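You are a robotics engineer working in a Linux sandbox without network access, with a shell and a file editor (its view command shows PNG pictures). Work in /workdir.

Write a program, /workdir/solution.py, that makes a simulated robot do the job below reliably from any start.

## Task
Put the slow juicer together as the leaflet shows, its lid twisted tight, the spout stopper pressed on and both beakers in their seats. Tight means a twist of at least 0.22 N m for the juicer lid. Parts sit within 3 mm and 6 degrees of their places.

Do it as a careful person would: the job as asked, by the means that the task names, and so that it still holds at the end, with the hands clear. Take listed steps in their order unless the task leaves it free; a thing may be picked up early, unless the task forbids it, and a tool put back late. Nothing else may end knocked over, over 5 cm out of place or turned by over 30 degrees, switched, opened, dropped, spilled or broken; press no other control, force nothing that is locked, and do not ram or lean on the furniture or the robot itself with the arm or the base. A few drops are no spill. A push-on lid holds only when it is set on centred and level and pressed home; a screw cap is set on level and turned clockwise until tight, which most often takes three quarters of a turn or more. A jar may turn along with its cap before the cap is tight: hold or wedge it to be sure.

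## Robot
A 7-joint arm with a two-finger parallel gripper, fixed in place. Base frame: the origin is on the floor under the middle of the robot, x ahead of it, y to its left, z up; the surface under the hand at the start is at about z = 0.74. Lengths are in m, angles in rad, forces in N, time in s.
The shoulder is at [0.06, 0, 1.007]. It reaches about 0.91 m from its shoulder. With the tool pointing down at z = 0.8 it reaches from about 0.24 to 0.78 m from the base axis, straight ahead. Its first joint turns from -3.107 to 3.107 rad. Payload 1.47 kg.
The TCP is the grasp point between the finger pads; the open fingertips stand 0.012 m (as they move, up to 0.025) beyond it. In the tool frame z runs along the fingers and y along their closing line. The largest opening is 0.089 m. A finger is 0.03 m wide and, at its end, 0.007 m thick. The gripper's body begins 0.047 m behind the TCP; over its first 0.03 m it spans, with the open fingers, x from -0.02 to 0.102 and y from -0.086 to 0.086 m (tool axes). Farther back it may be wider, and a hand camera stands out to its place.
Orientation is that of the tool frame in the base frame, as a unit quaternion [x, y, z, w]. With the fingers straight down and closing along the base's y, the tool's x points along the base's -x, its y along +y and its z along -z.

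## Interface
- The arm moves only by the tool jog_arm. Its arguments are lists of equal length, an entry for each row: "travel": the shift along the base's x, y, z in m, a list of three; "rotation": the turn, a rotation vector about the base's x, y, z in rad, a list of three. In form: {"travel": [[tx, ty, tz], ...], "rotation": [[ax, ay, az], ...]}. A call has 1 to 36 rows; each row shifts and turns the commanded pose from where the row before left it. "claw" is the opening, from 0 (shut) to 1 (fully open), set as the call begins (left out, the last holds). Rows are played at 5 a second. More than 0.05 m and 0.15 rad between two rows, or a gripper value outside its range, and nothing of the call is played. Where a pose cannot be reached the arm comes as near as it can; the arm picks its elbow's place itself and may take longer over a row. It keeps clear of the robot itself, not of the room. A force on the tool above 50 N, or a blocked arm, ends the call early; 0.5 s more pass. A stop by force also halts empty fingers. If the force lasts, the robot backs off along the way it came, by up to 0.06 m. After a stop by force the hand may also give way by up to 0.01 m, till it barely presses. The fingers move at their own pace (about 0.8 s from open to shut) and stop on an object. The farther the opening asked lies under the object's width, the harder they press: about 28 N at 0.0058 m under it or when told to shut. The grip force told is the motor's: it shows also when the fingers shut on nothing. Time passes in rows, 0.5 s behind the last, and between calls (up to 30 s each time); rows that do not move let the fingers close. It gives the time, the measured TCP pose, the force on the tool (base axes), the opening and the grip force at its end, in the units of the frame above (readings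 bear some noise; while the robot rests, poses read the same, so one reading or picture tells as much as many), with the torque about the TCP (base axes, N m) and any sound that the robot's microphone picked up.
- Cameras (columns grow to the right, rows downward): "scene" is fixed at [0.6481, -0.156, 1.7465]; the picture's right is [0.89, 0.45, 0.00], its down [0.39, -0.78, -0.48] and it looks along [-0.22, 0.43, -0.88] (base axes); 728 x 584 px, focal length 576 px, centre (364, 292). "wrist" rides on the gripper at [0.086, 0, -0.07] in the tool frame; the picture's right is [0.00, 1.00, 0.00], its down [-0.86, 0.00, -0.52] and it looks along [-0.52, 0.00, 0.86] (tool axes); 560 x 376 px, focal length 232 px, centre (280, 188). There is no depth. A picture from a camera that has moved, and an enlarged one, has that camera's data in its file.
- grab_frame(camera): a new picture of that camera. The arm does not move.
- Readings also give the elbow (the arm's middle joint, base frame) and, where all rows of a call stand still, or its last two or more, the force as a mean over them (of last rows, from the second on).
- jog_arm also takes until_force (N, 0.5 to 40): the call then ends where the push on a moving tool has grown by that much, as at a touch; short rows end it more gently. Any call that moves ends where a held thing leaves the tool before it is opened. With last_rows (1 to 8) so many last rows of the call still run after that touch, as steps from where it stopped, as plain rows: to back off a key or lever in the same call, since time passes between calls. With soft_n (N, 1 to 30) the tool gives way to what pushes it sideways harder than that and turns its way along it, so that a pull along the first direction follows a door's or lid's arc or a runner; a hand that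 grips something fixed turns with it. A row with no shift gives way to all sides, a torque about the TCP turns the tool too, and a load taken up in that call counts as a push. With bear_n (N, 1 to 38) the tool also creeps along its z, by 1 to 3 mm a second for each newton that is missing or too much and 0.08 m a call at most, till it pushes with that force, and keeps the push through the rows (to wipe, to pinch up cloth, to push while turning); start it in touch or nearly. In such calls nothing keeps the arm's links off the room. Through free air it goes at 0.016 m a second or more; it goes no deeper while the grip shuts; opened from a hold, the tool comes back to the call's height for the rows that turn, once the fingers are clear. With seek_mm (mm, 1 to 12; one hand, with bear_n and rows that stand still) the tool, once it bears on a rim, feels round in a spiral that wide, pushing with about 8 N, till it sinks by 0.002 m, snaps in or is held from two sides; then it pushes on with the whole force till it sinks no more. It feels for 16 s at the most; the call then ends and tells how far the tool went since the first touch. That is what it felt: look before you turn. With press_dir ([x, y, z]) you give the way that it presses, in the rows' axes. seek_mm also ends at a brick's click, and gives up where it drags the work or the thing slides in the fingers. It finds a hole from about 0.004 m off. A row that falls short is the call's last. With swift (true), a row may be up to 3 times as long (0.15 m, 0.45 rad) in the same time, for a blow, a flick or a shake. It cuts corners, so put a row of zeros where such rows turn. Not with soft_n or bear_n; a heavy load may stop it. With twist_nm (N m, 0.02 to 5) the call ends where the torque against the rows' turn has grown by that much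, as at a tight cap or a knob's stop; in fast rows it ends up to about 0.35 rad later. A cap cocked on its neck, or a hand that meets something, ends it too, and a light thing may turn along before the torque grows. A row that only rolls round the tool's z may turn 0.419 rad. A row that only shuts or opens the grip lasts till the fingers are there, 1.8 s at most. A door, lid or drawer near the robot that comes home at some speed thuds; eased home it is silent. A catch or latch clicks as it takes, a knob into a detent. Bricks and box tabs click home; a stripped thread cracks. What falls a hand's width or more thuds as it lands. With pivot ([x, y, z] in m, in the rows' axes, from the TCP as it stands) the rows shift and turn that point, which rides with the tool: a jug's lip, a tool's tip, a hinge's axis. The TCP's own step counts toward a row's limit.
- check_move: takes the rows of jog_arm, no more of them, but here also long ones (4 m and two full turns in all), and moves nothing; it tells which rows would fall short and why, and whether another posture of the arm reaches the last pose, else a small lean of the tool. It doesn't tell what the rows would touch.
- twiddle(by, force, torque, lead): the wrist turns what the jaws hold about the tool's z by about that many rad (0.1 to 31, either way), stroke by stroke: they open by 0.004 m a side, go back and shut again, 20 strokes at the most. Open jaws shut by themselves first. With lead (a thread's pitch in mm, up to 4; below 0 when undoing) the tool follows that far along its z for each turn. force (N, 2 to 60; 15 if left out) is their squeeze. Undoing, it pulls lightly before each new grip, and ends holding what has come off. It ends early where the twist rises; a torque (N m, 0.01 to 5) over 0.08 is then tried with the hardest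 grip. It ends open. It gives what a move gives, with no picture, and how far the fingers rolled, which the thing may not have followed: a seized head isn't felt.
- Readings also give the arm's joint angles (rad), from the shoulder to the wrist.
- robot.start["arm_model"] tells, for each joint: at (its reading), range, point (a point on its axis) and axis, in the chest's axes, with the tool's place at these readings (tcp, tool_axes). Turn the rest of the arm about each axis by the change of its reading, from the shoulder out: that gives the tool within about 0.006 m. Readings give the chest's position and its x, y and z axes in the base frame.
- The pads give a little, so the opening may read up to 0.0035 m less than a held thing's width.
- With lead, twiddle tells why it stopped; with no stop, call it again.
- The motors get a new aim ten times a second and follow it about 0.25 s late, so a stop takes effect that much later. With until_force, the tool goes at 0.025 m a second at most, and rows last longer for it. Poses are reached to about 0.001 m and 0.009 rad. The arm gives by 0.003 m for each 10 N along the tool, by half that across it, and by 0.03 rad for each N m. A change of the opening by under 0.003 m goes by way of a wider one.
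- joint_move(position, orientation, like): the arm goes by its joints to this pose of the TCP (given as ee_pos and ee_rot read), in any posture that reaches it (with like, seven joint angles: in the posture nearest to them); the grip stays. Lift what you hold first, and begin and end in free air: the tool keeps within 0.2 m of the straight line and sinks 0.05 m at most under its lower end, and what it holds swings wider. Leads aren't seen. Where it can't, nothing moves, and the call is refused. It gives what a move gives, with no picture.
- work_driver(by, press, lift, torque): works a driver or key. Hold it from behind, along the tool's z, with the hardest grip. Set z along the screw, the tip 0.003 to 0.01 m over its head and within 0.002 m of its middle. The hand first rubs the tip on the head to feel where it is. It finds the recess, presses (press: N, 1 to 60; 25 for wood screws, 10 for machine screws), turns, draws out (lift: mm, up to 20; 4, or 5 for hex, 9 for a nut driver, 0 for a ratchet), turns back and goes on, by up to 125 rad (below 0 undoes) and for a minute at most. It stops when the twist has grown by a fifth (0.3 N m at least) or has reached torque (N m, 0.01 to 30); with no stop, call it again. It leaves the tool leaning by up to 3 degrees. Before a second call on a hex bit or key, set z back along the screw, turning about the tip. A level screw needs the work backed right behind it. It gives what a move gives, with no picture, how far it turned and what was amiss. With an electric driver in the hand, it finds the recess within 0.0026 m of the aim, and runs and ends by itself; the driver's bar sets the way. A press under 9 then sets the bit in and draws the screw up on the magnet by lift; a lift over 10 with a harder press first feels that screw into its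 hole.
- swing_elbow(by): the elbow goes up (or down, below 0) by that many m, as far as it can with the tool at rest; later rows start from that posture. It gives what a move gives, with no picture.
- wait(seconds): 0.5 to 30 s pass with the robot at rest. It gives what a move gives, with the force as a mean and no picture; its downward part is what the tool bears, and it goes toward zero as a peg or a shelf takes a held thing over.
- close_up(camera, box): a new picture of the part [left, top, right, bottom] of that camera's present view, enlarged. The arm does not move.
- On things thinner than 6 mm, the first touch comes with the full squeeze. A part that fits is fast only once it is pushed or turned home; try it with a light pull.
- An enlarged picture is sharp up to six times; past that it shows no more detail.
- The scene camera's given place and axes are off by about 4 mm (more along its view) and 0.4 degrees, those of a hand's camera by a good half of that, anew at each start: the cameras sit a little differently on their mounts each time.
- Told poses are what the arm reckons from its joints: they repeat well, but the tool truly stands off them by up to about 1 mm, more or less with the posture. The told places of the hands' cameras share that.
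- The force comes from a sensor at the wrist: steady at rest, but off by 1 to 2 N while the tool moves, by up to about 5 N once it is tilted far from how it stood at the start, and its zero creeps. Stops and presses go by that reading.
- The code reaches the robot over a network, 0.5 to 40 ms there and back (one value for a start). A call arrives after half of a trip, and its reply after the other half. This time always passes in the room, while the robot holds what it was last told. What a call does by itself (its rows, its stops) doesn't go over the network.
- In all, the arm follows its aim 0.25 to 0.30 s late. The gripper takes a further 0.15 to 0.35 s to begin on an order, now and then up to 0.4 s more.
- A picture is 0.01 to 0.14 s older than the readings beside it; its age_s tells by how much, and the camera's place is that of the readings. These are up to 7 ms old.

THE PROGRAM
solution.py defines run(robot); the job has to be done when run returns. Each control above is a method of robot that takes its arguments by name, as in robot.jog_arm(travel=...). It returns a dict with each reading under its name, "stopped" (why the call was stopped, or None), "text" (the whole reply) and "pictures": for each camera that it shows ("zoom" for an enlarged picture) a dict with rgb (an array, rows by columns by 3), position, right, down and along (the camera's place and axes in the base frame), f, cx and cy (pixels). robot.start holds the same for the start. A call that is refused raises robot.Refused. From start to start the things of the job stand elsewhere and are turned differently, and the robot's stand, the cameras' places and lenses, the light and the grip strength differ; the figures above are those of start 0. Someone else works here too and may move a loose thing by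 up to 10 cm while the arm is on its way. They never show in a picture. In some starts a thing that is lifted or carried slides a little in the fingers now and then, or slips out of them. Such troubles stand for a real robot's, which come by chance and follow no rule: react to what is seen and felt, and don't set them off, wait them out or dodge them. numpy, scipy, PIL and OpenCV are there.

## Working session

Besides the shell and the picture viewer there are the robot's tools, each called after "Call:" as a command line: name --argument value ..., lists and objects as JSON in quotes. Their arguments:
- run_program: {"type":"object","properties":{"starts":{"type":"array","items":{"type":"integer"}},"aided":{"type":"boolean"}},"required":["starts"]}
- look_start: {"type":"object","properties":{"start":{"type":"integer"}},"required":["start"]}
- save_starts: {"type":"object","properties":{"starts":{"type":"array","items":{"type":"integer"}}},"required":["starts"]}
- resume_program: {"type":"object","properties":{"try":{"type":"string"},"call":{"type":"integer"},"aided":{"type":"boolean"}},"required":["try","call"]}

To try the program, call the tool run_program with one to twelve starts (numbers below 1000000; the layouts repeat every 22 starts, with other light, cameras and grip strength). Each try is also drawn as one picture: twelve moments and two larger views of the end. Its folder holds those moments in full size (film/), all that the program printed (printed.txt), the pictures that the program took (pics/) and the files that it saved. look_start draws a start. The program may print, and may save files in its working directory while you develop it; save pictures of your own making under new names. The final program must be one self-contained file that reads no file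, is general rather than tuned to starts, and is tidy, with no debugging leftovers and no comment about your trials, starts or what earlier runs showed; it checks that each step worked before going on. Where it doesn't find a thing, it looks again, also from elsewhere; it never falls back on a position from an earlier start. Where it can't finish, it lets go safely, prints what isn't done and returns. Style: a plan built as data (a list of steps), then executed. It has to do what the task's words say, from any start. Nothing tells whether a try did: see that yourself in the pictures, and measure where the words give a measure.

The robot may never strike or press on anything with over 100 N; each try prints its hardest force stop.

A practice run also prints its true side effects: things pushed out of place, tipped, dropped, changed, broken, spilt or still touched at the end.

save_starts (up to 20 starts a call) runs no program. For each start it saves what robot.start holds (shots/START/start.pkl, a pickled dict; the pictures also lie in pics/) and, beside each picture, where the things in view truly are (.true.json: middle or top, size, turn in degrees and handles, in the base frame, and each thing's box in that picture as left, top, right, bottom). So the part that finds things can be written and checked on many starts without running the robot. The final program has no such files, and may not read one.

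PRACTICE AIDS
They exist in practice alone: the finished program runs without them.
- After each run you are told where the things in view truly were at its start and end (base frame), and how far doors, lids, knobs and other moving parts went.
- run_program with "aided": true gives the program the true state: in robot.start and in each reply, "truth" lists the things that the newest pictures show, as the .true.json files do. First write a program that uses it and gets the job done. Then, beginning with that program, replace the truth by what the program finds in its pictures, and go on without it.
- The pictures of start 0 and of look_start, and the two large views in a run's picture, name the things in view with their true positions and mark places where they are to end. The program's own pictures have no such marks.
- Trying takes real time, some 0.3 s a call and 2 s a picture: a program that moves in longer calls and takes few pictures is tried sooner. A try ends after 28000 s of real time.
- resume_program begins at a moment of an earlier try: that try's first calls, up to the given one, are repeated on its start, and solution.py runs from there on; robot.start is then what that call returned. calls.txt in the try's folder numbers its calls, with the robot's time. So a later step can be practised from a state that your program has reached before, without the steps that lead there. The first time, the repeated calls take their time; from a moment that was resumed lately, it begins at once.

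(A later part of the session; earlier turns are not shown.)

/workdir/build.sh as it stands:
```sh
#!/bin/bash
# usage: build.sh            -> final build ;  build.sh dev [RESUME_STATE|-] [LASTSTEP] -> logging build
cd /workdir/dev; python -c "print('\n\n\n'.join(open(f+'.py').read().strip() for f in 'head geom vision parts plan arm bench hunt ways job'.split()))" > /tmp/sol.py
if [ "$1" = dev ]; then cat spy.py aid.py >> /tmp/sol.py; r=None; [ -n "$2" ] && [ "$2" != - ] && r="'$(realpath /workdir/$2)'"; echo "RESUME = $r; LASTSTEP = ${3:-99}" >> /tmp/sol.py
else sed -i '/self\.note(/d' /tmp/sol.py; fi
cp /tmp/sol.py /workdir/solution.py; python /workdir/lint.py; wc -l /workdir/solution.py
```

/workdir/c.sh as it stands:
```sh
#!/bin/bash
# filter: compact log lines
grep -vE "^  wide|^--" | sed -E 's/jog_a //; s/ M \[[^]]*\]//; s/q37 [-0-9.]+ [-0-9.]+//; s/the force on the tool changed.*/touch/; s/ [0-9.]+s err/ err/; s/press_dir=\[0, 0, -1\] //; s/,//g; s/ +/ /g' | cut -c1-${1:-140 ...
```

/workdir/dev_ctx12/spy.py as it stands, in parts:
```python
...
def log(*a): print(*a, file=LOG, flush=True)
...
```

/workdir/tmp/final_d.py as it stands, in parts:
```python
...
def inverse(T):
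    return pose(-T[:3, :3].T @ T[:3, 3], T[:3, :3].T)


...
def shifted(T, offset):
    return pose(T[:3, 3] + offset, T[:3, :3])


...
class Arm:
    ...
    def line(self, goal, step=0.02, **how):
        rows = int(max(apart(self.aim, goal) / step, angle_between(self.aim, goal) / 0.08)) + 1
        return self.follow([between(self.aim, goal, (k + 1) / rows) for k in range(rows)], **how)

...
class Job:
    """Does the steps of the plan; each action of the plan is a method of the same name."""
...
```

```bash
cd /workdir
cat > tmp/pert.py <<'E'

_bring = Job.bring
def _b(self, step):
    home = _bring(self, step)
    if step.part not in LAST.setdefault('pert', set()):
        LAST['pert'].add(step.part)
        T = self.arm.tool @ self.in_hand
        a = 1000 * home[0, 3]
        d = 4.5e-3 * np.array([np.cos(a), np.sin(a), 0])
        self.arm.line(shifted(self.arm.aim, d))
        self.in_hand = inverse(self.arm.tool) @ T
        log('    PERTURBED', d * 1e3)
    return home
Job.bring = _b
E
./build.sh dev - 6; cat tmp/pert.py >> solution.py
```

```text
2168 /workdir/solution.py
```

Call:
run_program --starts '[118,113,102,104,107]' --aided true

```text
start 118: the program ran to its end; ended at 400 s after 227 calls; force stops 0; side effects: none; picture: runs/044_start118/film.png
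truly, at the start (base frame, m): juicer base middle [0.41, 0.539, 0.815], turned -47.0 degrees; juice beaker middle [0.166, 0.796, 0.78], turned -135.0 degrees; pulp beaker middle [0.669, 0.133, 0.78], turned 27.0 degrees; juice sieve middle [0.237, 0.515, 0.755], turned 112.0 degrees; juicer bowl middle [0.296, 0.756, 0.767], turned 48.0 degrees; pulp gate middle [0.266, 0.381, 0.762], turned -30.0 degrees; sealing ring middle [0.384, 0.268, 0.746], turned 171.0 degrees; wiper cage middle [0.632, 0.433, 0.773], turned -124.0 degrees; strainer basket middle [0.556, 0.332, 0.781], turned 31.0 degrees; juicer auger middle [0.481, 0.207, 0.782], turned 18.0 degrees; feed hopper middle [0.027, 0.777, 0.76], turned -32.0 degrees; food pusher middle [0.706, 0.307, 0.783], turned -34.0 degrees; spout stopper middle [0.356, 0.441, 0.75], turned 110.0 degrees; juicer lid middle [0.141, 0.611, 0.79], turned 35.0 degrees; small drying stand middle [0.266, 0.381, 0.746], turned -30.0 degrees
truly, at the end (base frame, m): juicer base middle [0.41, 0.539, 0.815], turned -47.0 degrees; juice beaker middle [0.48, 0.46, 0.793], turned 76.0 degrees; pulp beaker middle [0.338, 0.616, 0.793], turned 131.0 degrees; juice sieve middle [0.48, 0.461, 0.83], turned -59.0 degrees; juicer bowl middle [0.296, 0.756, 0.767], turned 48.0 degrees; pulp gate middle [0.266, 0.381, 0.762], turned -30.0 degrees; sealing ring middle [0.384, 0.268, 0.746], turned 171.0 degrees; wiper cage middle [0.632, 0.433, 0.773], turned -124.0 degrees; strainer basket middle [0.556, 0.332, 0.781], turned 31.0 degrees; juicer auger middle [0.481, 0.207, 0.782], turned 18.0 degrees; feed hopper middle [0.027, 0.777, 0.76], turned -32.0 degrees; food pusher middle [0.706, 0.307, 0.783], turned -34.0 degrees; spout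 stopper middle [0.356, 0.441, 0.75], turned 110.0 degrees; juicer lid middle [0.141, 0.611, 0.79], turned 35.0 degrees; small drying stand middle [0.266, 0.381, 0.746], turned -30.0 degrees; slow juicer leaflet middle [0.639, 0.726, 0.873], turned -42.0 degrees
set in juice beaker: the juice beaker does not go into its seat
set in juice beaker: the juice beaker does not sit in the fingers as it should
set in sieve: the sieve is not seen in its seat
The juicer is put together.
real 449

start 113: the program ran to its end; ended at 435 s after 238 calls; force stops 0; side effects: none; picture: runs/044_start113/film.png
truly, at the start (base frame, m): juicer base middle [0.476, 0.466, 0.815], turned -55.0 degrees; juice beaker middle [0.205, 0.647, 0.78], turned 111.0 degrees; pulp beaker middle [0.754, -0.008, 0.78], turned -64.0 degrees; juice sieve middle [0.318, 0.384, 0.755], turned 131.0 degrees; juicer bowl middle [0.326, 0.738, 0.767], turned -32.0 degrees; pulp gate middle [0.419, 0.201, 0.762], turned -29.0 degrees; sealing ring middle [0.551, 0.198, 0.746], turned -63.0 degrees; wiper cage middle [0.741, 0.236, 0.773], turned -163.0 degrees; strainer basket middle [0.622, 0.145, 0.781], turned -150.0 degrees; juicer auger middle [0.621, 0.301, 0.782], turned -55.0 degrees; feed hopper middle [0.007, 0.66, 0.76], turned 113.0 degrees; food pusher middle [0.459, 0.268, 0.783], turned -54.0 degrees; spout stopper middle [0.394, 0.299, 0.75], turned -170.0 degrees; juicer lid middle [0.165, 0.461, 0.79], turned -61.0 degrees; small drying stand middle [0.419, 0.201, 0.746], turned -29.0 degrees
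truly, at the end (base frame, m): juicer base middle [0.476, 0.466, 0.815], turned -55.0 degrees; juice beaker middle [0.535, 0.38, 0.793], turned -29.0 degrees; pulp beaker middle [0.416, 0.551, 0.793], turned 61.0 degrees; juice sieve middle [0.536, 0.379, 0.83], turned 17.0 degrees; juicer bowl middle [0.326, 0.738, 0.767], turned -32.0 degrees; pulp gate middle [0.419, 0.201, 0.762], turned -29.0 degrees; sealing ring middle [0.551, 0.198, 0.746], turned -63.0 degrees; wiper cage middle [0.741, 0.236, 0.773], turned -163.0 degrees; strainer basket middle [0.622, 0.145, 0.781], turned -150.0 degrees; juicer auger middle [0.621, 0.301, 0.782], turned -55.0 degrees; feed hopper middle [0.007, 0.66, 0.76], turned 113.0 degrees; food pusher middle [0.459, 0.268, 0.783], turned -54.0 degrees; spout stopper middle [0.394, 0.299, 0.75], turned -170.0 degrees; juicer lid middle [0.165, 0.461, 0.79], turned -61.0 degrees; small drying stand middle [0.419, 0.201, 0.746], turned -29.0 degrees; slow juicer leaflet middle [0.688, 0.6, 0.873], turned -54.0 degrees
set in juice beaker: the juice beaker does not go into its seat
set in juice beaker: the juice beaker does not go into its seat
set in sieve: the sieve is not seen in its seat
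The juicer is put together.
real 481

start 102: the program ran to its end; ended at 309 s after 193 calls; force stops 0; side effects: none; picture: runs/044_start102/film.png
truly, at the start (base frame, m): juicer base middle [0.355, 0.468, 0.815], turned -47.0 degrees; juice beaker middle [-0.009, 0.724, 0.78], turned 170.0 degrees; pulp beaker middle [0.711, 0.177, 0.78], turned -167.0 degrees; juice sieve middle [0.215, 0.332, 0.755], turned 127.0 degrees; juicer bowl middle [0.145, 0.793, 0.767], turned -37.0 degrees; pulp gate middle [0.319, 0.256, 0.762], turned -59.0 degrees; sealing ring middle [0.593, 0.274, 0.746], turned -155.0 degrees; wiper cage middle [0.569, 0.373, 0.773], turned -47.0 degrees; strainer basket middle [0.466, 0.264, 0.781], turned 59.0 degrees; juicer auger middle [0.488, 0.127, 0.782], turned 58.0 degrees; feed hopper middle [-0.085, 0.598, 0.76], turned 31.0 degrees; food pusher middle [0.563, 0.206, 0.783], turned -171.0 degrees; spout stopper middle [0.476, 0.535, 0.75], turned 56.0 degrees; juicer lid middle [0.11, 0.58, 0.79], turned 80.0 degrees; small drying stand middle [0.319, 0.256, 0.746], turned -59.0 degrees
truly, at the end (base frame, m): juicer base middle [0.355, 0.468, 0.815], turned -47.0 degrees; juice beaker middle [0.428, 0.39, 0.793], turned 147.0 degrees; pulp beaker middle [0.284, 0.547, 0.793], turned -64.0 degrees; juice sieve middle [0.429, 0.391, 0.83], turned -40.0 degrees; juicer bowl middle [0.145, 0.793, 0.767], turned -37.0 degrees; pulp gate middle [0.319, 0.256, 0.762], turned -59.0 degrees; sealing ring middle [0.593, 0.274, 0.746], turned -155.0 degrees; wiper cage middle [0.569, 0.373, 0.773], turned -47.0 degrees; strainer basket middle [0.466, 0.264, 0.781], turned 59.0 degrees; juicer auger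 middle [0.488, 0.127, 0.782], turned 58.0 degrees; feed hopper middle [-0.085, 0.598, 0.76], turned 31.0 degrees; food pusher middle [0.563, 0.206, 0.783], turned -171.0 degrees; spout stopper middle [0.476, 0.535, 0.75], turned 56.0 degrees; juicer lid middle [0.11, 0.58, 0.79], turned 80.0 degrees; small drying stand middle [0.319, 0.256, 0.746], turned -59.0 degrees; slow juicer leaflet middle [0.595, 0.641, 0.873], turned -50.0 degrees
set in juice beaker: the juice beaker is not seen in its seat
set in sieve: the sieve is not seen in its seat
The juicer is put together.
real 335

start 104: the program ran to its end; ended at 377 s after 238 calls; force stops 0; side effects: none; picture: runs/044_start104/film.png
truly, at the start (base frame, m): juicer base middle [0.438, 0.39, 0.815], turned 142.0 degrees; juice beaker middle [0.154, 0.498, 0.78], turned 68.0 degrees; pulp beaker middle [0.787, -0.052, 0.78], turned 12.0 degrees; juice sieve middle [0.343, 0.273, 0.755], turned -41.0 degrees; juicer bowl middle [0.28, 0.679, 0.767], turned -86.0 degrees; pulp gate middle [0.369, 0.157, 0.762], turned -73.0 degrees; sealing ring middle [0.549, 0.219, 0.746], turned 74.0 degrees; wiper cage middle [0.699, 0.207, 0.773], turned -77.0 degrees; strainer basket middle [0.62, 0.078, 0.781], turned -24.0 degrees; juicer auger middle [0.535, -0.014, 0.782], turned -11.0 degrees; feed hopper middle [0.006, 0.565, 0.76], turned -4.0 degrees; food pusher middle [0.456, 0.049, 0.783], turned -103.0 degrees; spout stopper middle [0.51, 0.517, 0.75], turned 108.0 degrees; juicer lid middle [0.231, 0.365, 0.79], turned 144.0 degrees; small drying stand middle [0.369, 0.157, 0.746], turned -73.0 degrees; slow juicer leaflet middle [0.644, 0.561, 0.873], turned -45.0 degrees
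truly, at the end (base frame, m): juicer base middle [0.438, 0.39, 0.815], turned 142.0 degrees; juice beaker middle [0.356, 0.455, 0.793], turned -48.0 degrees; pulp beaker middle [0.522, 0.325, 0.793], turned 34.0 degrees; juice sieve middle [0.356, 0.456, 0.83], turned -81.0 degrees; juicer bowl middle [0.28, 0.679, 0.767], turned -86.0 degrees; pulp gate middle [0.369, 0.157, 0.762], turned -73.0 degrees; sealing ring middle [0.549, 0.219, 0.746], turned 74.0 degrees; wiper cage middle [0.699, 0.207, 0.773], turned -77.0 degrees; strainer basket middle [0.62, 0.078, 0.781], turned -24.0 degrees; juicer auger middle [0.535, -0.014, 0.782], turned -11.0 degrees; feed hopper middle [0.006, 0.565, 0.76], turned -4.0 degrees; food pusher middle [0.456, 0.049, 0.783], turned -103.0 degrees; spout stopper middle [0.51, 0.517, 0.75], turned 108.0 degrees; juicer lid middle [0.231, 0.365, 0.79], turned 144.0 degrees; slow juicer leaflet middle [0.644, 0.561, 0.873], turned -45.0 degrees; small drying stand middle [0.369, 0.157, 0.746], turned -73.0 degrees
set in pulp beaker: the pulp beaker is not seen in its seat
set in juice beaker: the juice beaker is not seen in its seat
set in sieve: the sieve is not seen in its seat
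The juicer is put together.
real 408

start 107: the program ran to its end; ended at 382 s after 226 calls; force stops 0; side effects: none; picture: runs/044_start107/film.png
truly, at the start (base frame, m): juicer base middle [0.481, 0.382, 0.815], turned -45.0 degrees; juice beaker middle [0.19, 0.623, 0.78], turned 5.0 degrees; pulp beaker middle [0.749, 0.037, 0.78], turned -36.0 degrees; juice sieve middle [0.332, 0.305, 0.755], turned 168.0 degrees; juicer bowl middle [0.386, 0.692, 0.767], turned -41.0 degrees; pulp gate middle [0.438, 0.201, 0.762], turned -36.0 degrees; sealing ring middle [0.489, 0.233, 0.746], turned 32.0 degrees; wiper cage middle [0.616, 0.171, 0.773], turned -81.0 degrees; strainer basket middle [0.515, 0.087, 0.781], turned 131.0 degrees; juicer auger middle [0.838, 0.225, 0.782], turned 57.0 degrees; feed hopper middle [0.034, 0.59, 0.76], turned 33.0 degrees; food pusher middle [0.684, 0.259, 0.783], turned -145.0 degrees; spout stopper middle [0.227, 0.32, 0.75], turned -156.0 degrees; juicer lid middle [0.222, 0.45, 0.79], turned 51.0 degrees
truly, at the end (base frame, m): juicer base middle [0.481, 0.382, 0.815], turned -45.0 degrees; juice beaker middle [0.554, 0.307, 0.793], turned -139.0 degrees; pulp beaker middle [0.405, 0.458, 0.793], turned -52.0 degrees; juice sieve middle [0.555, 0.308, 0.83], turned -118.0 degrees; juicer bowl middle [0.386, 0.692, 0.767], turned -41.0 degrees; pulp gate middle [0.438, 0.201, 0.762], turned -36.0 degrees; sealing ring middle [0.489, 0.233, 0.746], turned 32.0 degrees; wiper cage middle [0.616, 0.171, 0.773], turned -81.0 degrees; strainer basket middle [0.515, 0.087, 0.781], turned 131.0 degrees; juicer auger middle [0.838, 0.225, 0.782], turned 57.0 degrees; feed hopper middle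 [0.034, 0.59, 0.76], turned 33.0 degrees; food pusher middle [0.684, 0.259, 0.783], turned -145.0 degrees; spout stopper middle [0.227, 0.32, 0.75], turned -156.0 degrees; juicer lid middle [0.222, 0.45, 0.79], turned 51.0 degrees; small drying stand middle [0.438, 0.201, 0.746], turned -36.0 degrees; slow juicer leaflet middle [0.734, 0.559, 0.873], turned -36.0 degrees
set in juice beaker: the juice beaker does not go into its seat
set in juice beaker: the juice beaker does not sit in the fingers as it should
set in sieve: the sieve is not seen in its seat
The juicer is put together.
real 440
```

```bash
cd /workdir; cp tmp/final_c.py solution.py; for s in 118 113; do echo "#### $s"; sed -n '/^== 4/,$p' runs/044_start$s/log.txt | grep -E "^[^ ]|PERT|seated|lowered|fit.*(beaker|sieve)" | ./c.sh 150 | head -90; done
```

```text
#### 118
== 4 set in pulp beaker call 40 49.3 72
 fit36 pulp beaker 0.80 d [0.0 1.6 -0.0] [0.0 0.0 -0.0] at [669.6 131.9 -0.0] err [0.7 -1.1 -0.0] tilt 0/0.0
 fit37 pulp beaker 0.88 d [0.1 -0.0 -0.1] [0.0 0.0 0.0] at [669.7 131.9 -0.1] err [0.8 -1.1 -0.1] tilt 0/0.0
 fit38 pulp beaker 0.77 d [-0.1 -0.2 -0.8] [-0.0 0.0 -0.0] at [338.3 615.6 101.1] err [0.3 -0.2 1.1] tilt 0/0.3
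 fit39 pulp beaker 0.81 d [-0.3 -0.3 -0.6] [-0.2 -0.0 -0.0] at [338.6 615.4 100.9] err [0.4 -0.4 0.9] tilt 0/0.2
 fit41 pulp beaker 0.77 d [-0.0 -0.1 0.1] [-0.0 0.0 -0.0] at [339.0 616.3 21.4] err [-0.1 -0.7 0.4] tilt 0/0.1
 fit42 pulp beaker 0.78 d [-0.2 -0.1 0.2] [-0.2 0.0 -0.0] at [339.2 616.2 21.3] err [-0.0 -0.8 0.3] tilt 0/0.3
 PERTURBED [ 1.28 -4.32 0. ]
 lowered 5.34
 fit44 pulp beaker 0.37 d [0.0 -0.1 -1.3] [0.0 -0.1 -0.0] at [338.5 616.8 19.6] err [-1.6 3.9 2.6] tilt 0/0.1
 fit45 pulp beaker 0.60 d [-2.6 -0.2 0.3] [0.7 -2.1 -0.0] at [340.0 612.1 17.8] err [-0.4 0.7 0.8] tilt 0/2.2
 lowered 1.9
 fit46 pulp beaker 0.84 d [-0.4 -0.2 0.8] [0.1 -0.5 -0.0] at [338.4 615.8 13.7] err [0.6 -0.4 0.7] tilt 0/0.6
 seated [-0.42 -0.21 0.82] lean 0.6 share 0.84
 seated [-0.42 -0.21 0.82] lean 0.6 share 0.84
== 5 set in juice beaker call 72 102.9 118
 fit47 juice beaker 0.70 d [-0.2 -0.7 0.0] [0.0 0.0 0.0] at [165.8 794.5 0.0] err [-0.2 -1.4 0.0] tilt 0/0.0
 fit48 juice beaker 0.70 d [0.1 0.0 0.1] [0.0 0.0 0.0] at [165.8 794.6 0.1] err [-0.2 -1.3 0.1] tilt 0/0.0
 fit49 juice beaker 0.61 d [-0.0 -0.1 3.8] [0.0 -0.0 -0.0] at [482.0 459.2 96.2] err [1.0 -1.8 0.2] tilt 0/0.2
 fit50 juice beaker 0.69 d [-0.0 -0.1 3.8] [0.5 -0.1 -0.0] at [481.4 459.0 96.2] err [0.7 -1.9 0.2] tilt 0/0.5
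 fit52 juice beaker 0.48 d [-0.1 -0.0 -1.4] [0.0 -0.0 -0.0] at [481.9 459.1 22.1] err [-0.1 0.1 1.1] tilt 1/0.1
 fit53 juice beaker 0.61 d [-1.9 -0.1 0.1] [0.2 1.5 -0.0] at [481.6 459.2 20.9] err [-0.0 -0.9 -0.1] tilt 1/1.7
 PERTURBED [-1.33 -4.3 0. ]
 lowered 5.92
 fit55 juice beaker 0.32 d [-0.0 0.0 -6.7] [0.0 0.0 0.0] at [482.3 459.4 25.7] err [1.3 5.4 8.7] tilt 1/0.1
 fit56 juice beaker 0.25 d [-0.0 -0.0 -0.5] [-0.0 -0.0 -0.0] at [482.3 459.3 19.5] err [1.3 5.3 2.5] tilt 1/0.1
 fit57 juice beaker 0.49 d [0.7 0.2 -11.6] [0.3 3.6 0.2] at [481.0 464.1 31.4] err [0.8 7.8 14.4] tilt 1/3.7
 fit58 juice beaker 0.25 d [-0.1 -0.0 -0.4] [0.2 0.3 -0.0] at [482.0 459.6 19.5] err [1.2 5.4 2.5] tilt 1/0.5
 lowered 5.55
 fit59 juice beaker 0.30 d [0.0 0.0 -11.0] [-0.0 -0.0 0.0] at [482.9 459.6 29.5] err [1.8 5.8 12.5] tilt 1/0.2
 fit60 juice beaker 0.23 d [-0.0 -0.0 -0.6] [-0.0 0.0 0.0] at [482.8 459.6 19.1] err [1.8 5.8 2.1] tilt 1/0.1
 fit61 juice beaker 0.51 d [-0.1 0.2 -11.1] [0.7 1.8 0.1] at [481.8 461.5 30.0] err [1.4 6.5 13.0] tilt 1/1.8
 fit62 juice beaker 0.21 d [-0.1 -0.0 -0.5] [-0.0 0.3 -0.0] at [482.8 459.8 19.1] err [1.7 5.8 2.1] tilt 1/0.2
 lowered 5.39
 fit63 juice beaker 0.29 d [-0.0 0.0 -7.2] [0.0 -0.0 0.0] at [482.1 460.1 25.7] err [1.1 6.3 8.7] tilt 2/0.1
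 fit64 juice beaker 0.21 d [-0.0 -0.0 -0.8] [0.0 -0.0 -0.0] at [482.0 460.1 19.3] err [1.0 6.2 2.3] tilt 2/0.1
 fit65 juice beaker 0.48 d [-0.0 0.2 -11.7] [0.3 3.6 0.2] at [481.0 464.3 30.9] err [0.8 8.1 13.9] tilt 2/3.6
 fit66 juice beaker 0.22 d [-0.0 -0.1 -0.7] [-0.0 -0.1 -0.1] at [482.1 460.0 19.1] err [1.0 6.2 2.1] tilt 2/0.2
 lowered 5.09
 fit67 juice beaker 0.29 d [0.0 -0.1 -7.8] [0.0 0.0 -0.0] at [482.2 459.9 26.3] err [1.2 7.1 9.3] tilt 3/0.1
 fit68 juice beaker 0.21 d [-0.0 -0.0 -0.5] [0.0 -0.0 -0.0] at [482.3 459.9 19.0] err [1.3 7.0 2.0] tilt 3/0.1
 fit69 juice beaker 0.51 d [-0.8 -0.1 -11.0] [0.3 1.9 -0.1] at [481.6 461.3 29.9] err [1.0 7.2 12.9] tilt 3/1.9
 fit70 juice beaker 0.22 d [-0.0 -0.0 -0.5] [0.1 -0.0 -0.0] at [482.1 459.8 19.0] err [1.2 7.0 2.0] tilt 3/0.2
set in juice beaker: the juice beaker does not go into its seat
 fit71 juice beaker 0.19 d [0.0 -0.0 -18.2] [0.0 -0.0 -0.0] at [482.5 459.1 117.2] err [-2.4 6.3 20.2] tilt 3/0.2
 fit72 juice beaker 0.16 d [0.0 -0.0 0.1] [0.0 0.0 -0.0] at [482.4 459.1 98.9] err [-2.5 6.2 1.9] tilt 3/0.3
 fit73 juice beaker 0.25 d [-1.1 0.0 -6.7] [0.2 -4.3 0.0] at [486.6 454.3 105.1] err [-0.3 3.7 8.0] tilt 3/4.2
 fit74 juice beaker 0.15 d [0.0 0.0 0.1] [0.2 0.2 0.0] at [482.1 459.1 99.0] err [-2.6 6.2 2.0] tilt 3/0.5
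set in juice beaker: the juice beaker does not sit in the fingers as it should
 fit75 juice beaker 0.20 d [-0.0 0.1 -23.2] [0.0 -0.0 0.1] at [633.6 176.5 92.5] err [6.6 -5.5 24.5] tilt 3/0.2
 fit76 juice beaker 0.13 d [-0.0 -0.0 -0.1] [-0.0 -0.0 0.0] at [633.6 176.6 69.4] err [6.6 -5.4 1.4] tilt 3/0.2
 fit77 juice beaker 0.28 d [-0.1 -0.1 -3.2] [0.5 -6.2 -0.1] at [626.4 179.2 71.7] err [3.4 -4.2 3.4] tilt 3/6.0
 fit79 juice beaker 0.68 d [0.1 0.1 0.0] [0.0 -0.0 0.0] at [626.8 182.9 0.0] err [0.9 -1.1 0.0] tilt 0/0.0
 fit80 juice beaker 0.74 d [0.1 0.2 -0.0] [-0.0 -0.0 -0.0] at [626.8 183.1 -0.0] err [0.9 -0.9 -0.0] tilt 0/0.0
 fit81 juice beaker 0.59 d [-0.1 -0.1 -0.6] [-0.0 -0.1 0.0] at [482.4 459.4 100.9] err [1.4 -1.6 0.9] tilt 0/0.1
 fit82 juice beaker 0.60 d [-0.3 -0.2 -0.4] [0.0 -0.1 0.0] at [482.2 459.6 100.6] err [1.2 -1.4 0.6] tilt 0/0.1
 fit84 juice beaker 0.61 d [-0.1 -0.0 0.1] [-0.0 -0.0 -0.0] at [481.6 459.1 20.3] err [0.7 -0.9 0.3] tilt 0/0.1
 fit85 juice beaker 0.62 d [-0.2 -0.0 0.2] [-0.1 -0.0 -0.0] at [481.5 459.1 20.2] err [0.6 -0.9 0.2] tilt 0/0.2
 lowered 0.6
 fit87 juice beaker 0.66 d [-0.2 0.3 0.1] [-0.2 -0.3 -0.0] at [481.9 459.8 13.1] err [0.9 -1.0 0.1] tilt 0/0.4
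 seated [-0.2 0.28 0.13] lean 0.4 share 0.66
 seated [-0.2 0.28 0.13] lean 0.4 share 0.66
== 6 set in sieve call 159 299.5 340
 fit88 sieve 0.85 d [0.6 -0.9 -0.0] [0.0 0.0 0.0] at [237.2 513.9 -0.0] err [0.2 -1.1 0.5] tilt 0/0.0
 fit89 sieve 0.12 d [0.0 0.1 -0.0] [0.0 0.0 0.0] at [237.1 513.9 -0.0] err [17.1 55.9 0.5] tilt 0/0.0
 fit90 sieve 0.84 d [-0.1 0.5 -0.5] [0.0 0.0 0.0] at [220.7 456.2 -0.5] err [0.7 -1.8 -0.0] tilt 0/0.0
 fit91 sieve 0.82 d [0.6 0.4 0.0] [0.0 0.0 0.0] at [220.5 456.9 0.0] err [0.5 -1.1 0.5] tilt 0/0.0
 fit92 sieve 0.83 d [0.3 -0.0 0.1] [0.0 0.0 0.0] at [220.6 457.2 0.1] err [0.6 -0.8 0.6] tilt 0/0.0
 fit93 sieve 0.74 d [-0.0 -0.1 -0.5] [-0.0 -0.0 0.0] at [482.0 460.2 118.8] err [-0.0 -0.8 0.3] tilt 0/0.2
 fit94 sieve 0.77 d [-0.3 -0.2 -0.2] [-0.5 -0.4 0.0] at [482.2 459.7 118.4] err [0.0 -1.2 -0.1] tilt 0/0.9
 fit96 sieve 0.81 d [-0.0 -0.1 0.0] [-0.0 -0.0 0.0] at [481.8 459.7 98.0] err [-0.2 -0.3 0.5] tilt 0/0.3
 fit97 sieve 0.82 d [-0.2 -0.1 0.2] [-0.3 -0.4 0.0] at [482.0 459.4 97.8] err [-0.2 -0.5 0.3] tilt 0/0.7
 fit98 juice beaker 0.68 d [-0.6 0.4 0.1] [-0.0 -0.0 -0.0] at [481.3 460.2 13.0] err [0.3 -0.8 0.0] tilt 0/0.0
 PERTURBED [-3.74 -2.5 0. ]
 lowered 0.25
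 fit99 sieve 0.31 d [0.0 0.1 0.9] [-0.3 -0.3 -0.0] at [481.2 460.2 75.9] err [3.1 1.1 1.4] tilt 0/0.4
 seated [0. 0.09 0.92] lean 0.4 share 0.31
 fit100 sieve 0.76 d [-2.0 3.0 -0.4] [-0.4 0.3 0.0] at [478.8 457.6 74.6] err [0.7 -1.3 0.1] tilt 0/0.5
 fit101 sieve 0.76 d [-2.1 3.2 -0.4] [0.2 0.4 -0.0] at [478.6 457.5 74.6] err [0.6 -1.4 0.1] tilt 0/0.5
 seated [-2.1 3.22 -0.41] lean 0.5 share 0.76
set in sieve: the sieve is not seen in its seat
 fit102 sieve 0.78 d [-0.2 0.2 0.2] [0.0 0.0 -0.0] at [478.4 457.8 74.8] err [0.5 -1.1 0.3] tilt 0/0.5
 fit103 sieve 0.77 d [-0.1 0.1 0.1] [0.0 0.0 0.0] at [478.5 457.9 74.9] err [0.5 -1.0 0.4] tilt 0/0.5
 fit104 sieve 0.69 d [0.0 -0.1 -0.3] [0.0 -0.0 0.0] at [481.1 460.5 118.5] err [0.1 -0.5 -0.0] tilt 1/0.1
 fit105 sieve 0.74 d [0.1 -0.1 -0.4] [0.3 -0.3 0.0] at [481.1 460.3 118.5] err [0.1 -0.6 -0.0] tilt 1/0.5
 fit107 sieve 0.81 d [0.0 -0.0 0.0] [0.0 -0.1 0.0] at [482.0 461.1 98.5] err [0.9 -1.0 0.0] tilt 0/0.4
 fit108 sieve 0.85 d [0.1 -0.0 -0.0] [0.2 -0.3 0.0] at [482.0 461.0 98.5] err [0.9 -1.0 0.0] tilt 0/0.3
 fit109 juice beaker 0.73 d [-0.5 -1.8 0.1] [0.0 -0.0 -0.0] at [480.2 459.5 13.1] err [0.2 -0.6 0.1] tilt 0/0.0
 lowered 0.25
 fit110 sieve 0.80 d [-0.2 -0.3 0.5] [0.1 0.2 -0.0] at [480.5 459.5 75.5] err [0.5 -1.4 1.0] tilt 0/0.3
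#### 113
== 4 set in pulp beaker call 44 59.1 71
 fit37 pulp beaker 0.83 d [-1.5 2.9 -0.1] [0.0 0.0 0.0] at [753.3 -8.3 -0.1] err [-0.6 -0.3 -0.1] tilt 0/0.0
 fit38 pulp beaker 0.85 d [-0.3 0.3 -0.0] [0.0 0.0 0.0] at [753.0 -8.0 -0.2] err [-0.9 -0.0 -0.2] tilt 0/0.0
 fit39 pulp beaker 0.70 d [-0.0 -0.0 -0.3] [0.0 0.1 -0.0] at [414.5 552.5 100.6] err [0.5 -0.6 0.6] tilt 0/0.3
 fit40 pulp beaker 0.73 d [-0.1 -0.1 -0.3] [0.0 0.4 -0.0] at [414.3 552.6 100.6] err [0.4 -0.6 0.6] tilt 0/0.6
 fit42 pulp beaker 0.68 d [-0.0 -0.0 -0.0] [-0.0 -0.0 -0.0] at [414.5 552.1 21.0] err [0.3 -0.7 -0.0] tilt 0/0.3
 fit43 pulp beaker 0.67 d [-0.1 0.0 -0.0] [0.0 0.1 0.0] at [414.5 552.1 21.0] err [0.3 -0.7 -0.0] tilt 0/0.1
 PERTURBED [ 3.59 -2.72 0. ]
 lowered 3.94
 fit45 pulp beaker 0.39 d [-0.1 -0.2 -3.5] [0.0 -0.0 -0.1] at [413.7 551.5 20.9] err [-4.2 1.8 3.9] tilt 0/0.3
 fit46 pulp beaker 0.50 d [0.2 -0.0 -4.1] [0.1 3.1 0.0] at [411.6 554.8 21.9] err [-5.0 3.2 4.9] tilt 0/3.1
 fit47 pulp beaker 0.30 d [-0.2 -0.1 -0.1] [0.6 -0.1 -0.1] at [413.4 551.1 17.5] err [-4.2 1.6 0.5] tilt 0/0.8
 lowered 4.29
 fit48 pulp beaker 0.41 d [-0.1 -0.2 -3.5] [0.0 -0.0 -0.1] at [413.2 551.6 20.9] err [-4.8 1.8 3.9] tilt 0/0.3
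 fit49 pulp beaker 0.49 d [0.1 0.0 -3.9] [-0.1 2.9 0.0] at [411.5 554.7 21.7] err [-5.3 3.2 4.7] tilt 0/2.9
 fit50 pulp beaker 0.34 d [-0.2 -0.2 -0.0] [0.6 0.0 -0.1] at [412.7 551.1 17.5] err [-4.9 1.6 0.5] tilt 0/0.9
 lowered 0.62
 fit51 pulp beaker 0.54 d [-0.2 0.0 1.0] [0.4 -1.2 0.0] at [414.1 551.6 14.2] err [-1.2 0.2 1.2] tilt 0/1.3
 seated [-0.16 0.01 0.99] lean 1.3 share 0.54
 fit52 pulp beaker 0.70 d [-1.5 -1.1 0.2] [-0.2 -0.5 0.0] at [415.8 551.2 13.4] err [-0.2 -0.1 0.4] tilt 0/0.5
 fit53 pulp beaker 0.71 d [-1.5 -1.1 0.3] [-0.2 -0.5 0.0] at [415.8 551.2 13.5] err [-0.2 -0.1 0.5] tilt 0/0.5
 seated [-1.46 -1.07 0.28] lean 0.5 share 0.71
== 5 set in juice beaker call 83 127.2 144
 fit54 juice beaker 0.69 d [0.6 -0.3 0.0] [0.0 0.0 0.0] at [205.0 646.4 0.0] err [0.0 -0.5 0.0] tilt 0/0.0
 fit55 juice beaker 0.74 d [0.1 0.0 0.1] [0.0 0.0 0.0] at [205.0 646.5 0.1] err [0.0 -0.3 0.1] tilt 0/0.0
 fit56 juice beaker 0.60 d [-0.1 -0.1 -0.5] [0.0 -0.1 -0.0] at [538.8 379.8 100.8] err [-0.2 -0.4 0.8] tilt 0/0.2
 fit57 juice beaker 0.61 d [-0.3 -0.1 -0.3] [-0.0 -0.1 0.0] at [538.5 380.0 100.6] err [-0.4 -0.2 0.6] tilt 0/0.2
 fit59 juice beaker 0.58 d [-0.1 -0.0 0.1] [0.0 -0.0 -0.0] at [537.3 379.5 21.0] err [0.4 -0.7 1.0] tilt 0/0.1
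 fit60 juice beaker 0.58 d [-0.3 -0.1 0.3] [0.0 -0.1 -0.0] at [537.2 379.6 20.8] err [0.2 -0.5 0.8] tilt 0/0.2
 PERTURBED [-3.22 3.14 0. ]
 lowered 4.48
 fit62 juice beaker 0.25 d [0.1 0.1 -0.1] [-0.0 0.1 0.0] at [537.4 377.3 17.7] err [3.6 -5.5 0.7] tilt 1/0.4
 fit63 juice beaker 0.39 d [-2.2 0.1 -2.2] [0.7 -3.4 0.0] at [533.1 381.8 19.6] err [0.9 -2.9 2.5] tilt 1/3.4
 lowered 4.28
 fit64 juice beaker 0.29 d [0.0 0.0 -5.1] [-0.0 0.1 0.0] at [537.0 377.2 22.6] err [4.2 -5.7 5.6] tilt 2/0.3
 fit65 juice beaker 0.25 d [0.0 0.0 0.2] [-0.0 0.1 0.0] at [537.0 377.2 17.2] err [4.2 -5.7 0.2] tilt 2/0.3
 fit66 juice beaker 0.42 d [-1.0 -0.0 -2.1] [0.7 -6.1 -0.0] at [531.5 382.8 19.4] err [1.8 -3.2 2.1] tilt 2/6.2
 lowered 4.28
 fit67 juice beaker 0.28 d [-0.0 0.0 -5.1] [0.0 0.1 0.0] at [537.3 377.5 22.4] err [4.4 -5.5 5.4] tilt 2/0.1
 fit68 juice beaker 0.25 d [0.1 0.1 0.1] [-0.0 0.1 0.0] at [537.2 377.3 17.2] err [4.4 -5.6 0.2] tilt 2/0.2
 fit69 juice beaker 0.45 d [-2.4 0.1 -2.7] [0.9 -4.7 0.0] at [531.9 383.0 19.8] err [1.2 -2.6 2.6] tilt 2/4.8
 lowered 4.28
 fit70 juice beaker 0.27 d [0.0 0.0 -5.1] [0.0 0.1 -0.0] at [537.4 377.6 22.4] err [4.5 -5.4 5.4] tilt 2/0.1
 fit71 juice beaker 0.23 d [0.1 0.1 0.1] [-0.0 0.1 0.0] at [537.4 377.4 17.2] err [4.5 -5.6 0.2] tilt 2/0.1
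 fit72 juice beaker 0.47 d [-2.4 0.2 -2.7] [1.0 -4.7 0.0] at [532.0 383.1 19.8] err [1.3 -2.5 2.6] tilt 2/4.9
set in juice beaker: the juice beaker does not go into its seat
 fit73 juice beaker 0.42 d [-0.0 0.1 0.3] [-0.0 -0.0 0.0] at [536.2 379.7 100.2] err [0.3 1.8 3.2] tilt 3/0.2
 fit74 juice beaker 0.45 d [-0.3 0.2 0.4] [0.0 0.2 0.1] at [536.2 379.7 100.1] err [0.3 1.6 3.1] tilt 3/0.4
 fit76 juice beaker 0.34 d [0.0 0.0 0.5] [0.0 0.0 0.0] at [536.5 378.1 20.6] err [0.5 1.4 2.6] tilt 3/0.3
 fit77 juice beaker 0.41 d [-0.1 0.1 0.3] [0.3 0.5 0.0] at [536.2 378.5 20.8] err [0.5 1.5 2.8] tilt 3/0.5
 lowered 3.91
 fit79 juice beaker 0.39 d [-0.0 -0.0 -3.9] [0.0 0.0 -0.0] at [537.0 378.5 20.9] err [0.1 1.8 6.9] tilt 2/0.3
 fit80 juice beaker 0.37 d [-0.1 -0.0 -0.7] [0.0 -0.1 0.0] at [537.1 378.3 17.6] err [0.2 1.7 3.6] tilt 2/0.4
 fit81 juice beaker 0.45 d [-0.4 0.1 -0.3] [0.1 -0.4 0.0] at [537.2 377.7 17.3] err [0.3 1.3 3.3] tilt 2/0.8
 lowered 4.41
 fit82 juice beaker 0.39 d [-0.0 -0.0 -4.2] [0.0 -0.1 -0.0] at [536.3 378.9 21.6] err [-0.5 1.9 7.6] tilt 2/0.3
 fit83 juice beaker 0.28 d [-0.0 0.0 -0.4] [0.0 0.0 0.0] at [536.4 379.0 17.8] err [-0.5 1.9 3.8] tilt 2/0.4
 fit84 juice beaker 0.42 d [-1.1 0.0 -1.0] [0.0 -1.2 0.0] at [536.6 376.6 18.4] err [-0.3 0.4 4.4] tilt 2/1.0
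 lowered 5.2
 fit85 juice beaker 0.42 d [-0.0 -0.0 0.0] [-0.0 0.0 0.0] at [536.5 376.6 18.4] err [0.6 1.4 4.4] tilt 2/1.0
 fit86 juice beaker 0.42 d [-0.0 -0.0 0.0] [0.1 0.1 -0.0] at [536.4 376.7 18.4] err [0.5 1.4 4.4] tilt 2/1.0
 lowered 5.06
 fit87 juice beaker 0.42 d [-0.0 -0.0 -0.1] [-0.0 -0.0 -0.0] at [536.7 376.7 18.0] err [-0.3 0.6 4.0] tilt 2/1.1
 fit88 juice beaker 0.42 d [-0.1 -0.0 -0.0] [0.0 -0.1 -0.0] at [536.7 376.6 17.9] err [-0.3 0.5 3.9] tilt 2/1.2
set in juice beaker: the juice beaker does not go into its seat
 fit89 juice beaker 0.39 d [0.0 -0.1 3.8] [0.0 0.1 -0.0] at [170.9 640.5 64.6] err [0.9 0.7 0.6] tilt 3/0.1
 fit90 juice beaker 0.50 d [-2.1 -0.5 3.8] [-0.3 3.1 0.0] at [171.2 641.5 64.7] err [0.4 -0.4 0.7] tilt 3/3.0
 fit91 juice beaker 0.72 d [-1.2 0.2 0.1] [0.0 0.0 0.0] at [170.0 639.3 0.1] err [0.0 -0.6 0.1] tilt 0/0.0
 fit92 juice beaker 0.73 d [0.2 0.3 -0.0] [0.0 0.0 0.0] at [169.8 639.6 0.1] err [-0.2 -0.3 0.1] tilt 0/0.0
 fit93 juice beaker 0.61 d [0.0 0.2 0.2] [-0.0 -0.1 -0.0] at [536.4 378.3 99.7] err [-0.5 -0.8 -0.3] tilt 0/0.0
 fit94 juice beaker 0.61 d [0.2 0.2 -0.0] [-0.0 -0.1 -0.0] at [536.4 378.2 99.9] err [-0.5 -1.0 -0.1] tilt 0/0.0
 fit96 juice beaker 0.63 d [0.0 0.0 -0.1] [0.0 0.0 -0.0] at [536.6 378.4 21.3] err [-0.4 0.3 0.3] tilt 0/0.0
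 fit97 juice beaker 0.64 d [0.2 -0.0 -0.2] [-0.0 -0.0 -0.0] at [536.6 378.3 21.4] err [-0.4 0.2 0.4] tilt 0/0.0
 lowered 0.31
 fit99 juice beaker 0.70 d [-0.0 0.6 -0.1] [-0.2 -0.2 -0.0] at [537.0 379.1 12.9] err [0.1 -0.8 -0.1] tilt 0/0.3
 seated [-0.01 0.61 -0.07] lean 0.3 share 0.70
 seated [-0.01 0.61 -0.07] lean 0.3 share 0.70
== 6 set in sieve call 185 350.2 391
 fit100 sieve 0.84 d [1.1 -0.2 -0.0] [0.0 0.0 0.0] at [318.4 382.7 -0.0] err [0.4 -1.3 0.5] tilt 0/0.0
 fit101 sieve 0.82 d [-0.4 0.2 0.1] [0.0 0.0 0.0] at [318.0 382.5 0.1] err [0.0 -1.5 0.6] tilt 0/0.0
 fit102 sieve 0.74 d [-0.0 -0.0 -0.2] [-0.0 -0.0 0.0] at [536.8 379.3 118.5] err [-0.2 -0.8 0.0] tilt 0/0.4
 fit103 sieve 0.72 d [-0.1 -0.0 -0.0] [-0.4 -0.3 0.0] at [537.0 379.0 118.3] err [-0.2 -1.0 -0.2] tilt 0/0.6
 fit105 sieve 0.79 d [0.0 -0.0 -0.0] [0.0 -0.0 0.0] at [537.3 378.8 98.2] err [-0.7 -1.2 0.7] tilt 0/0.2
 fit106 sieve 0.78 d [-0.1 -0.0 0.2] [-0.2 -0.5 0.0] at [537.4 378.5 98.0] err [-0.7 -1.4 0.5] tilt 0/0.7
 fit107 juice beaker 0.63 d [0.1 -0.1 0.0] [-0.0 -0.0 0.0] at [537.2 378.5 13.1] err [0.2 -1.6 0.1] tilt 0/0.0
 PERTURBED [-4.5 0.14 0. ]
 lowered 0.42
 fit108 sieve 0.31 d [-0.1 0.3 1.5] [-0.1 0.4 0.0] at [536.9 378.4 76.6] err [2.9 -1.5 2.1] tilt 0/0.4
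 seated [-0.07 0.26 1.49] lean 0.4 share 0.31
 fit109 sieve 0.81 d [0.5 3.4 0.1] [-0.5 0.2 0.0] at [533.7 378.7 75.2] err [-0.4 -1.2 0.7] tilt 0/0.5
```

```bash
cd /workdir; grep -n "def check_seat" -A32 tmp/final_d.py; grep -n "def insert" -A32 tmp/final_d.py; grep -n "def set_in" -A12 tmp/final_d.py; head -30 tmp/final_d.py; for s in 102 104 107; do echo "#### $s"; sed -n '/^== 4/,$p' runs/044_start$s/log.txt | grep -E "^[^ ]|PERT|seated|lowered" | uniq | ./c.sh 150 | head -50; done
```

```text
1722:    def check_seat(self, step, doubt=False):
1723-        """Tells whether the part is seen in its seat, and notes where it is seen.
1724-
1725-        In doubt it is looked at from two sides, and its edges are also tried tilted, as if it sat on the seat's rim.
1726-        """
1727-        name, part = step.part, PARTS[step.part]
1728-        home = self.bench.poses[name] = nearest_turn(name, self.bench.seat(step), self.bench.poses[name])
1729-        axis = np.array([np.zeros(3), part.shape.middle])
1730-
1731-        def is_near(T, slack):
1732-            off = np.linalg.norm(apply(T, axis) - apply(home, axis), axis=1).max()
1733-            return off < slack and angle_between(home, T) < 0.08
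1734-
1735-        views = [self.look_at(name, step.carrier)]
1736-        T, share = self.bench.fit(views, name, home, IN_SEAT, 6 * MM * np.eye(6)[2])
1737-        if not is_near(T, 2 * MM) or share < part.seen or doubt:
1738-            roll = polar(self.arm.aim)[5]
1739-            self.hover(straight_over(home, roll - np.copysign(1.8, roll)),
1740-                       max(self.bench.top(), home[2, 3] + part.shape.height) + 0.03)
1741-            views.append(self.look_at(name, step.carrier))
1742-            fits = [self.bench.fit(views, name, home, NEAR_SEAT, spans) for spans in ROUND_SEAT]
1743-            T, share = max(fits, key=itemgetter(1))
1744-        seen, seated = share >= 0.8 * part.seen, is_near(T, 3 * MM)
1745-        self.bench.poses[name] = levelled(T, home[2, 3]) if seated else T
1746-        if not seen:
1747-            self.bench.fell(name, home)
1748-        return seen and seated
1749-
1750-    # ---- handling
1751-
1752-    def holds(self):
1753-        if not self.held or self.arm.gap < 1 * MM:
1754-            return False
1891:    def insert(self, step, home):
1892-        """Lowers the held part until it is borne at the height of its seat; tells whether that was felt at once.
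1893-
1894-        Where it stops short, it is aimed anew if it is seen to have shifted in the fingers, or else wiggled.
1895-        """
1896-        rise = step.entry * MM + 5 * MM
1897-        self.bench.tried[step.part].append(home @ inverse(self.in_hand))
1898-        for slack in (2 * MM, 2 * MM, 2 * MM, 5 * MM):
1899-            touched = self.lower(home, 4)
1900-            plain = abs(self.height_over(home)) <= 2 * MM
1901-            if not plain:
1902-                self.check_hold(self.look_at(step.part))
1903-            if touched and self.height_over(home) <= slack:
1904-                return plain
1905-            if np.linalg.norm((self.arm.tool @ self.in_hand - home)[:2, 3]) > 2.5 * MM:
1906-                self.arm.line(shifted(self.arm.aim, max(rise - self.height_over(home), 0) * UP), 5 * MM)
1907-                self.arm.settle(shifted(home, rise * UP) @ inverse(self.in_hand))
1908-                self.way_out = self.arm.aim
1909-            elif touched:
1910-                self.wiggle()
1911-        raise Trouble(f"the {step.part} does not go into its seat")
1912-
1913-    def confirm(self, step, doubt=False):
1914-        if not self.check_seat(step, doubt):
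1915-            raise Trouble(f"the {step.part} is not seen in its seat")
1916-        self.bench.carriers[step.part] = step.carrier
1917-
1918-    def recover(self, keep):
1919-        """After trouble: counts a part that left the fingers as lost, backs out, and sets down what is not kept."""
1920-        if self.held and not self.holds():
1921-            self.bench.fell(self.held, self.arm.tool @ self.in_hand)
1922-            self.held = None
1923-            self.arm.claw(self.grasp.opening)
1978:    def set_in(self, step):
1979-        self.find("base", step.part)
1980-        if not (self.held or self.bench.is_home(step.part)):
1981-            self.fetch(step)
1982-        felt = bool(self.held) and self.insert(step, self.bring(step))
1983-        if self.held:
1984-            self.let_go()
1985-        self.confirm(step, doubt=not felt)
1986-
1987-    def press_on(self, step):
1988-        """A harder push than needed would lever the bowl up, so the force grows only until the snap is heard."""
1989-        self.find("base")
1990-        if not self.held:
"""Puts the slow juicer together.

PLAN lists the steps, Job does them and checks each. Things are found by their colours and measured by fitting the
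edges of their shapes to pictures of the hand's camera; Bench keeps what is known of them. Grasps and ways are planned
round those shapes. A part that slips is searched for, stood up again if need be, and brought anew.

Poses are 4 x 4 matrices in the base frame. Lengths are in m, but tables of sizes are in mm.
"""
from collections import namedtuple
from copy import copy
from functools import lru_cache
from itertools import product
from operator import itemgetter

import cv2
import numpy as np
from scipy.ndimage import maximum_filter1d
from scipy.spatial.transform import Rotation


# ---------------------------------------------------------------- geometry

MM = 1e-3
UP = np.array([0.0, 0.0, 1.0])


def unit(v):
    return v / np.maximum(np.linalg.norm(v, axis=-1, keepdims=True), 1e-12)


#### 102
== 4 set in pulp beaker call 52 66.4 79
 PERTURBED [3.87 2.3 0. ]
 lowered 3.59
 lowered 0.06
 seated [-0.02 -0.39 -0.06] lean 1.0 share 0.55
 seated [ 0.4 -1.82 0.41] lean 0.2 share 0.81
== 5 set in juice beaker call 85 123.8 136
 PERTURBED [4.22 1.56 0. ]
 lowered -2.39
 seated [-0.1 -0.1 2.58] lean 0.4 share 0.31
 seated [-1.18 -4.4 2.54] lean 4.4 share 0.67
set in juice beaker: the juice beaker is not seen in its seat
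 lowered 0.16
 seated [ 0.07 0.21 -0.15] lean 0.1 share 0.72
== 6 set in sieve call 141 228.8 239
 PERTURBED [4.25 1.49 0. ]
 lowered 0.76
 seated [-0.03 -0.15 1.78] lean 0.1 share 0.35
 seated [ 0.25 -3.2 -0.31] lean 0.4 share 0.81
set in sieve: the sieve is not seen in its seat
 lowered 0.32
 seated [ 0.26 -0.42 -0.17] lean 0.5 share 0.82
The juicer is put together.
real 335
#### 104
== 4 set in pulp beaker call 47 58.9 73
 PERTURBED [-0.48 4.47 0. ]
 lowered 4.64
 lowered 4.83
 lowered 4.84
 seated [0.32 0.03 3.6 ] lean 0.4 share 0.49
 seated [-3. 3.74 2.84] lean 4.3 share 0.67
set in pulp beaker: the pulp beaker is not seen in its seat
 lowered 0.14
 seated [-0.28 -0.47 -0.26] lean 0.6 share 0.74
== 5 set in juice beaker call 117 173.7 188
 PERTURBED [-1.74 -4.15 0. ]
 lowered 4.62
 lowered 4.41
 seated [0.19 0.05 1.3 ] lean 0.7 share 0.28
 seated [-3.91 3.37 2.58] lean 4.6 share 0.55
set in juice beaker: the juice beaker is not seen in its seat
 lowered 0.61
 seated [ 0.23 0.45 -0.04] lean 0.2 share 0.58
== 6 set in sieve call 186 294.7 320
 PERTURBED [ 0.36 -4.49 0. ]
 lowered -0.19
 seated [-0.51 -0.24 3.67] lean 1.6 share 0.48
 seated [-3.73 -0.09 0.43] lean 0.6 share 0.80
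set in sieve: the sieve is not seen in its seat
 lowered 0.34
 seated [0.08 0.41 0.05] lean 0.5 share 0.80
The juicer is put together.
real 408
#### 107
== 4 set in pulp beaker call 50 59.4 80
 PERTURBED [-4.45 0.66 0. ]
 lowered 5.46
 lowered 2.62
 seated [-0.36 0.25 0.12] lean 0.8 share 0.74
 seated [-0.74 0.58 0.47] lean 0.2 share 0.67
== 5 set in juice beaker call 85 111.3 132
 PERTURBED [-3.29 3.07 0. ]
 lowered 5.38
 lowered 5.83
 lowered 6.62
set in juice beaker: the juice beaker does not go into its seat
set in juice beaker: the juice beaker does not sit in the fingers as it should
 lowered 0.61
 seated [ 0.13 0.24 -0.24] lean 0.3 share 0.70
== 6 set in sieve call 171 294.0 344
 PERTURBED [-3.84 2.35 0. ]
 lowered 0.88
 seated [-0.17 0.04 3.68] lean 1.2 share 0.49
 seated [-3.25 1.15 0.32] lean 0.3 share 0.81
set in sieve: the sieve is not seen in its seat
 lowered 0.15
 seated [ 0.44 -0.4 0.15] lean 0.5 share 0.74
The juicer is put together.
real 440
```

```bash
cd /workdir; cp tmp/final_d.py solution.py
```

```text
(no output)
```

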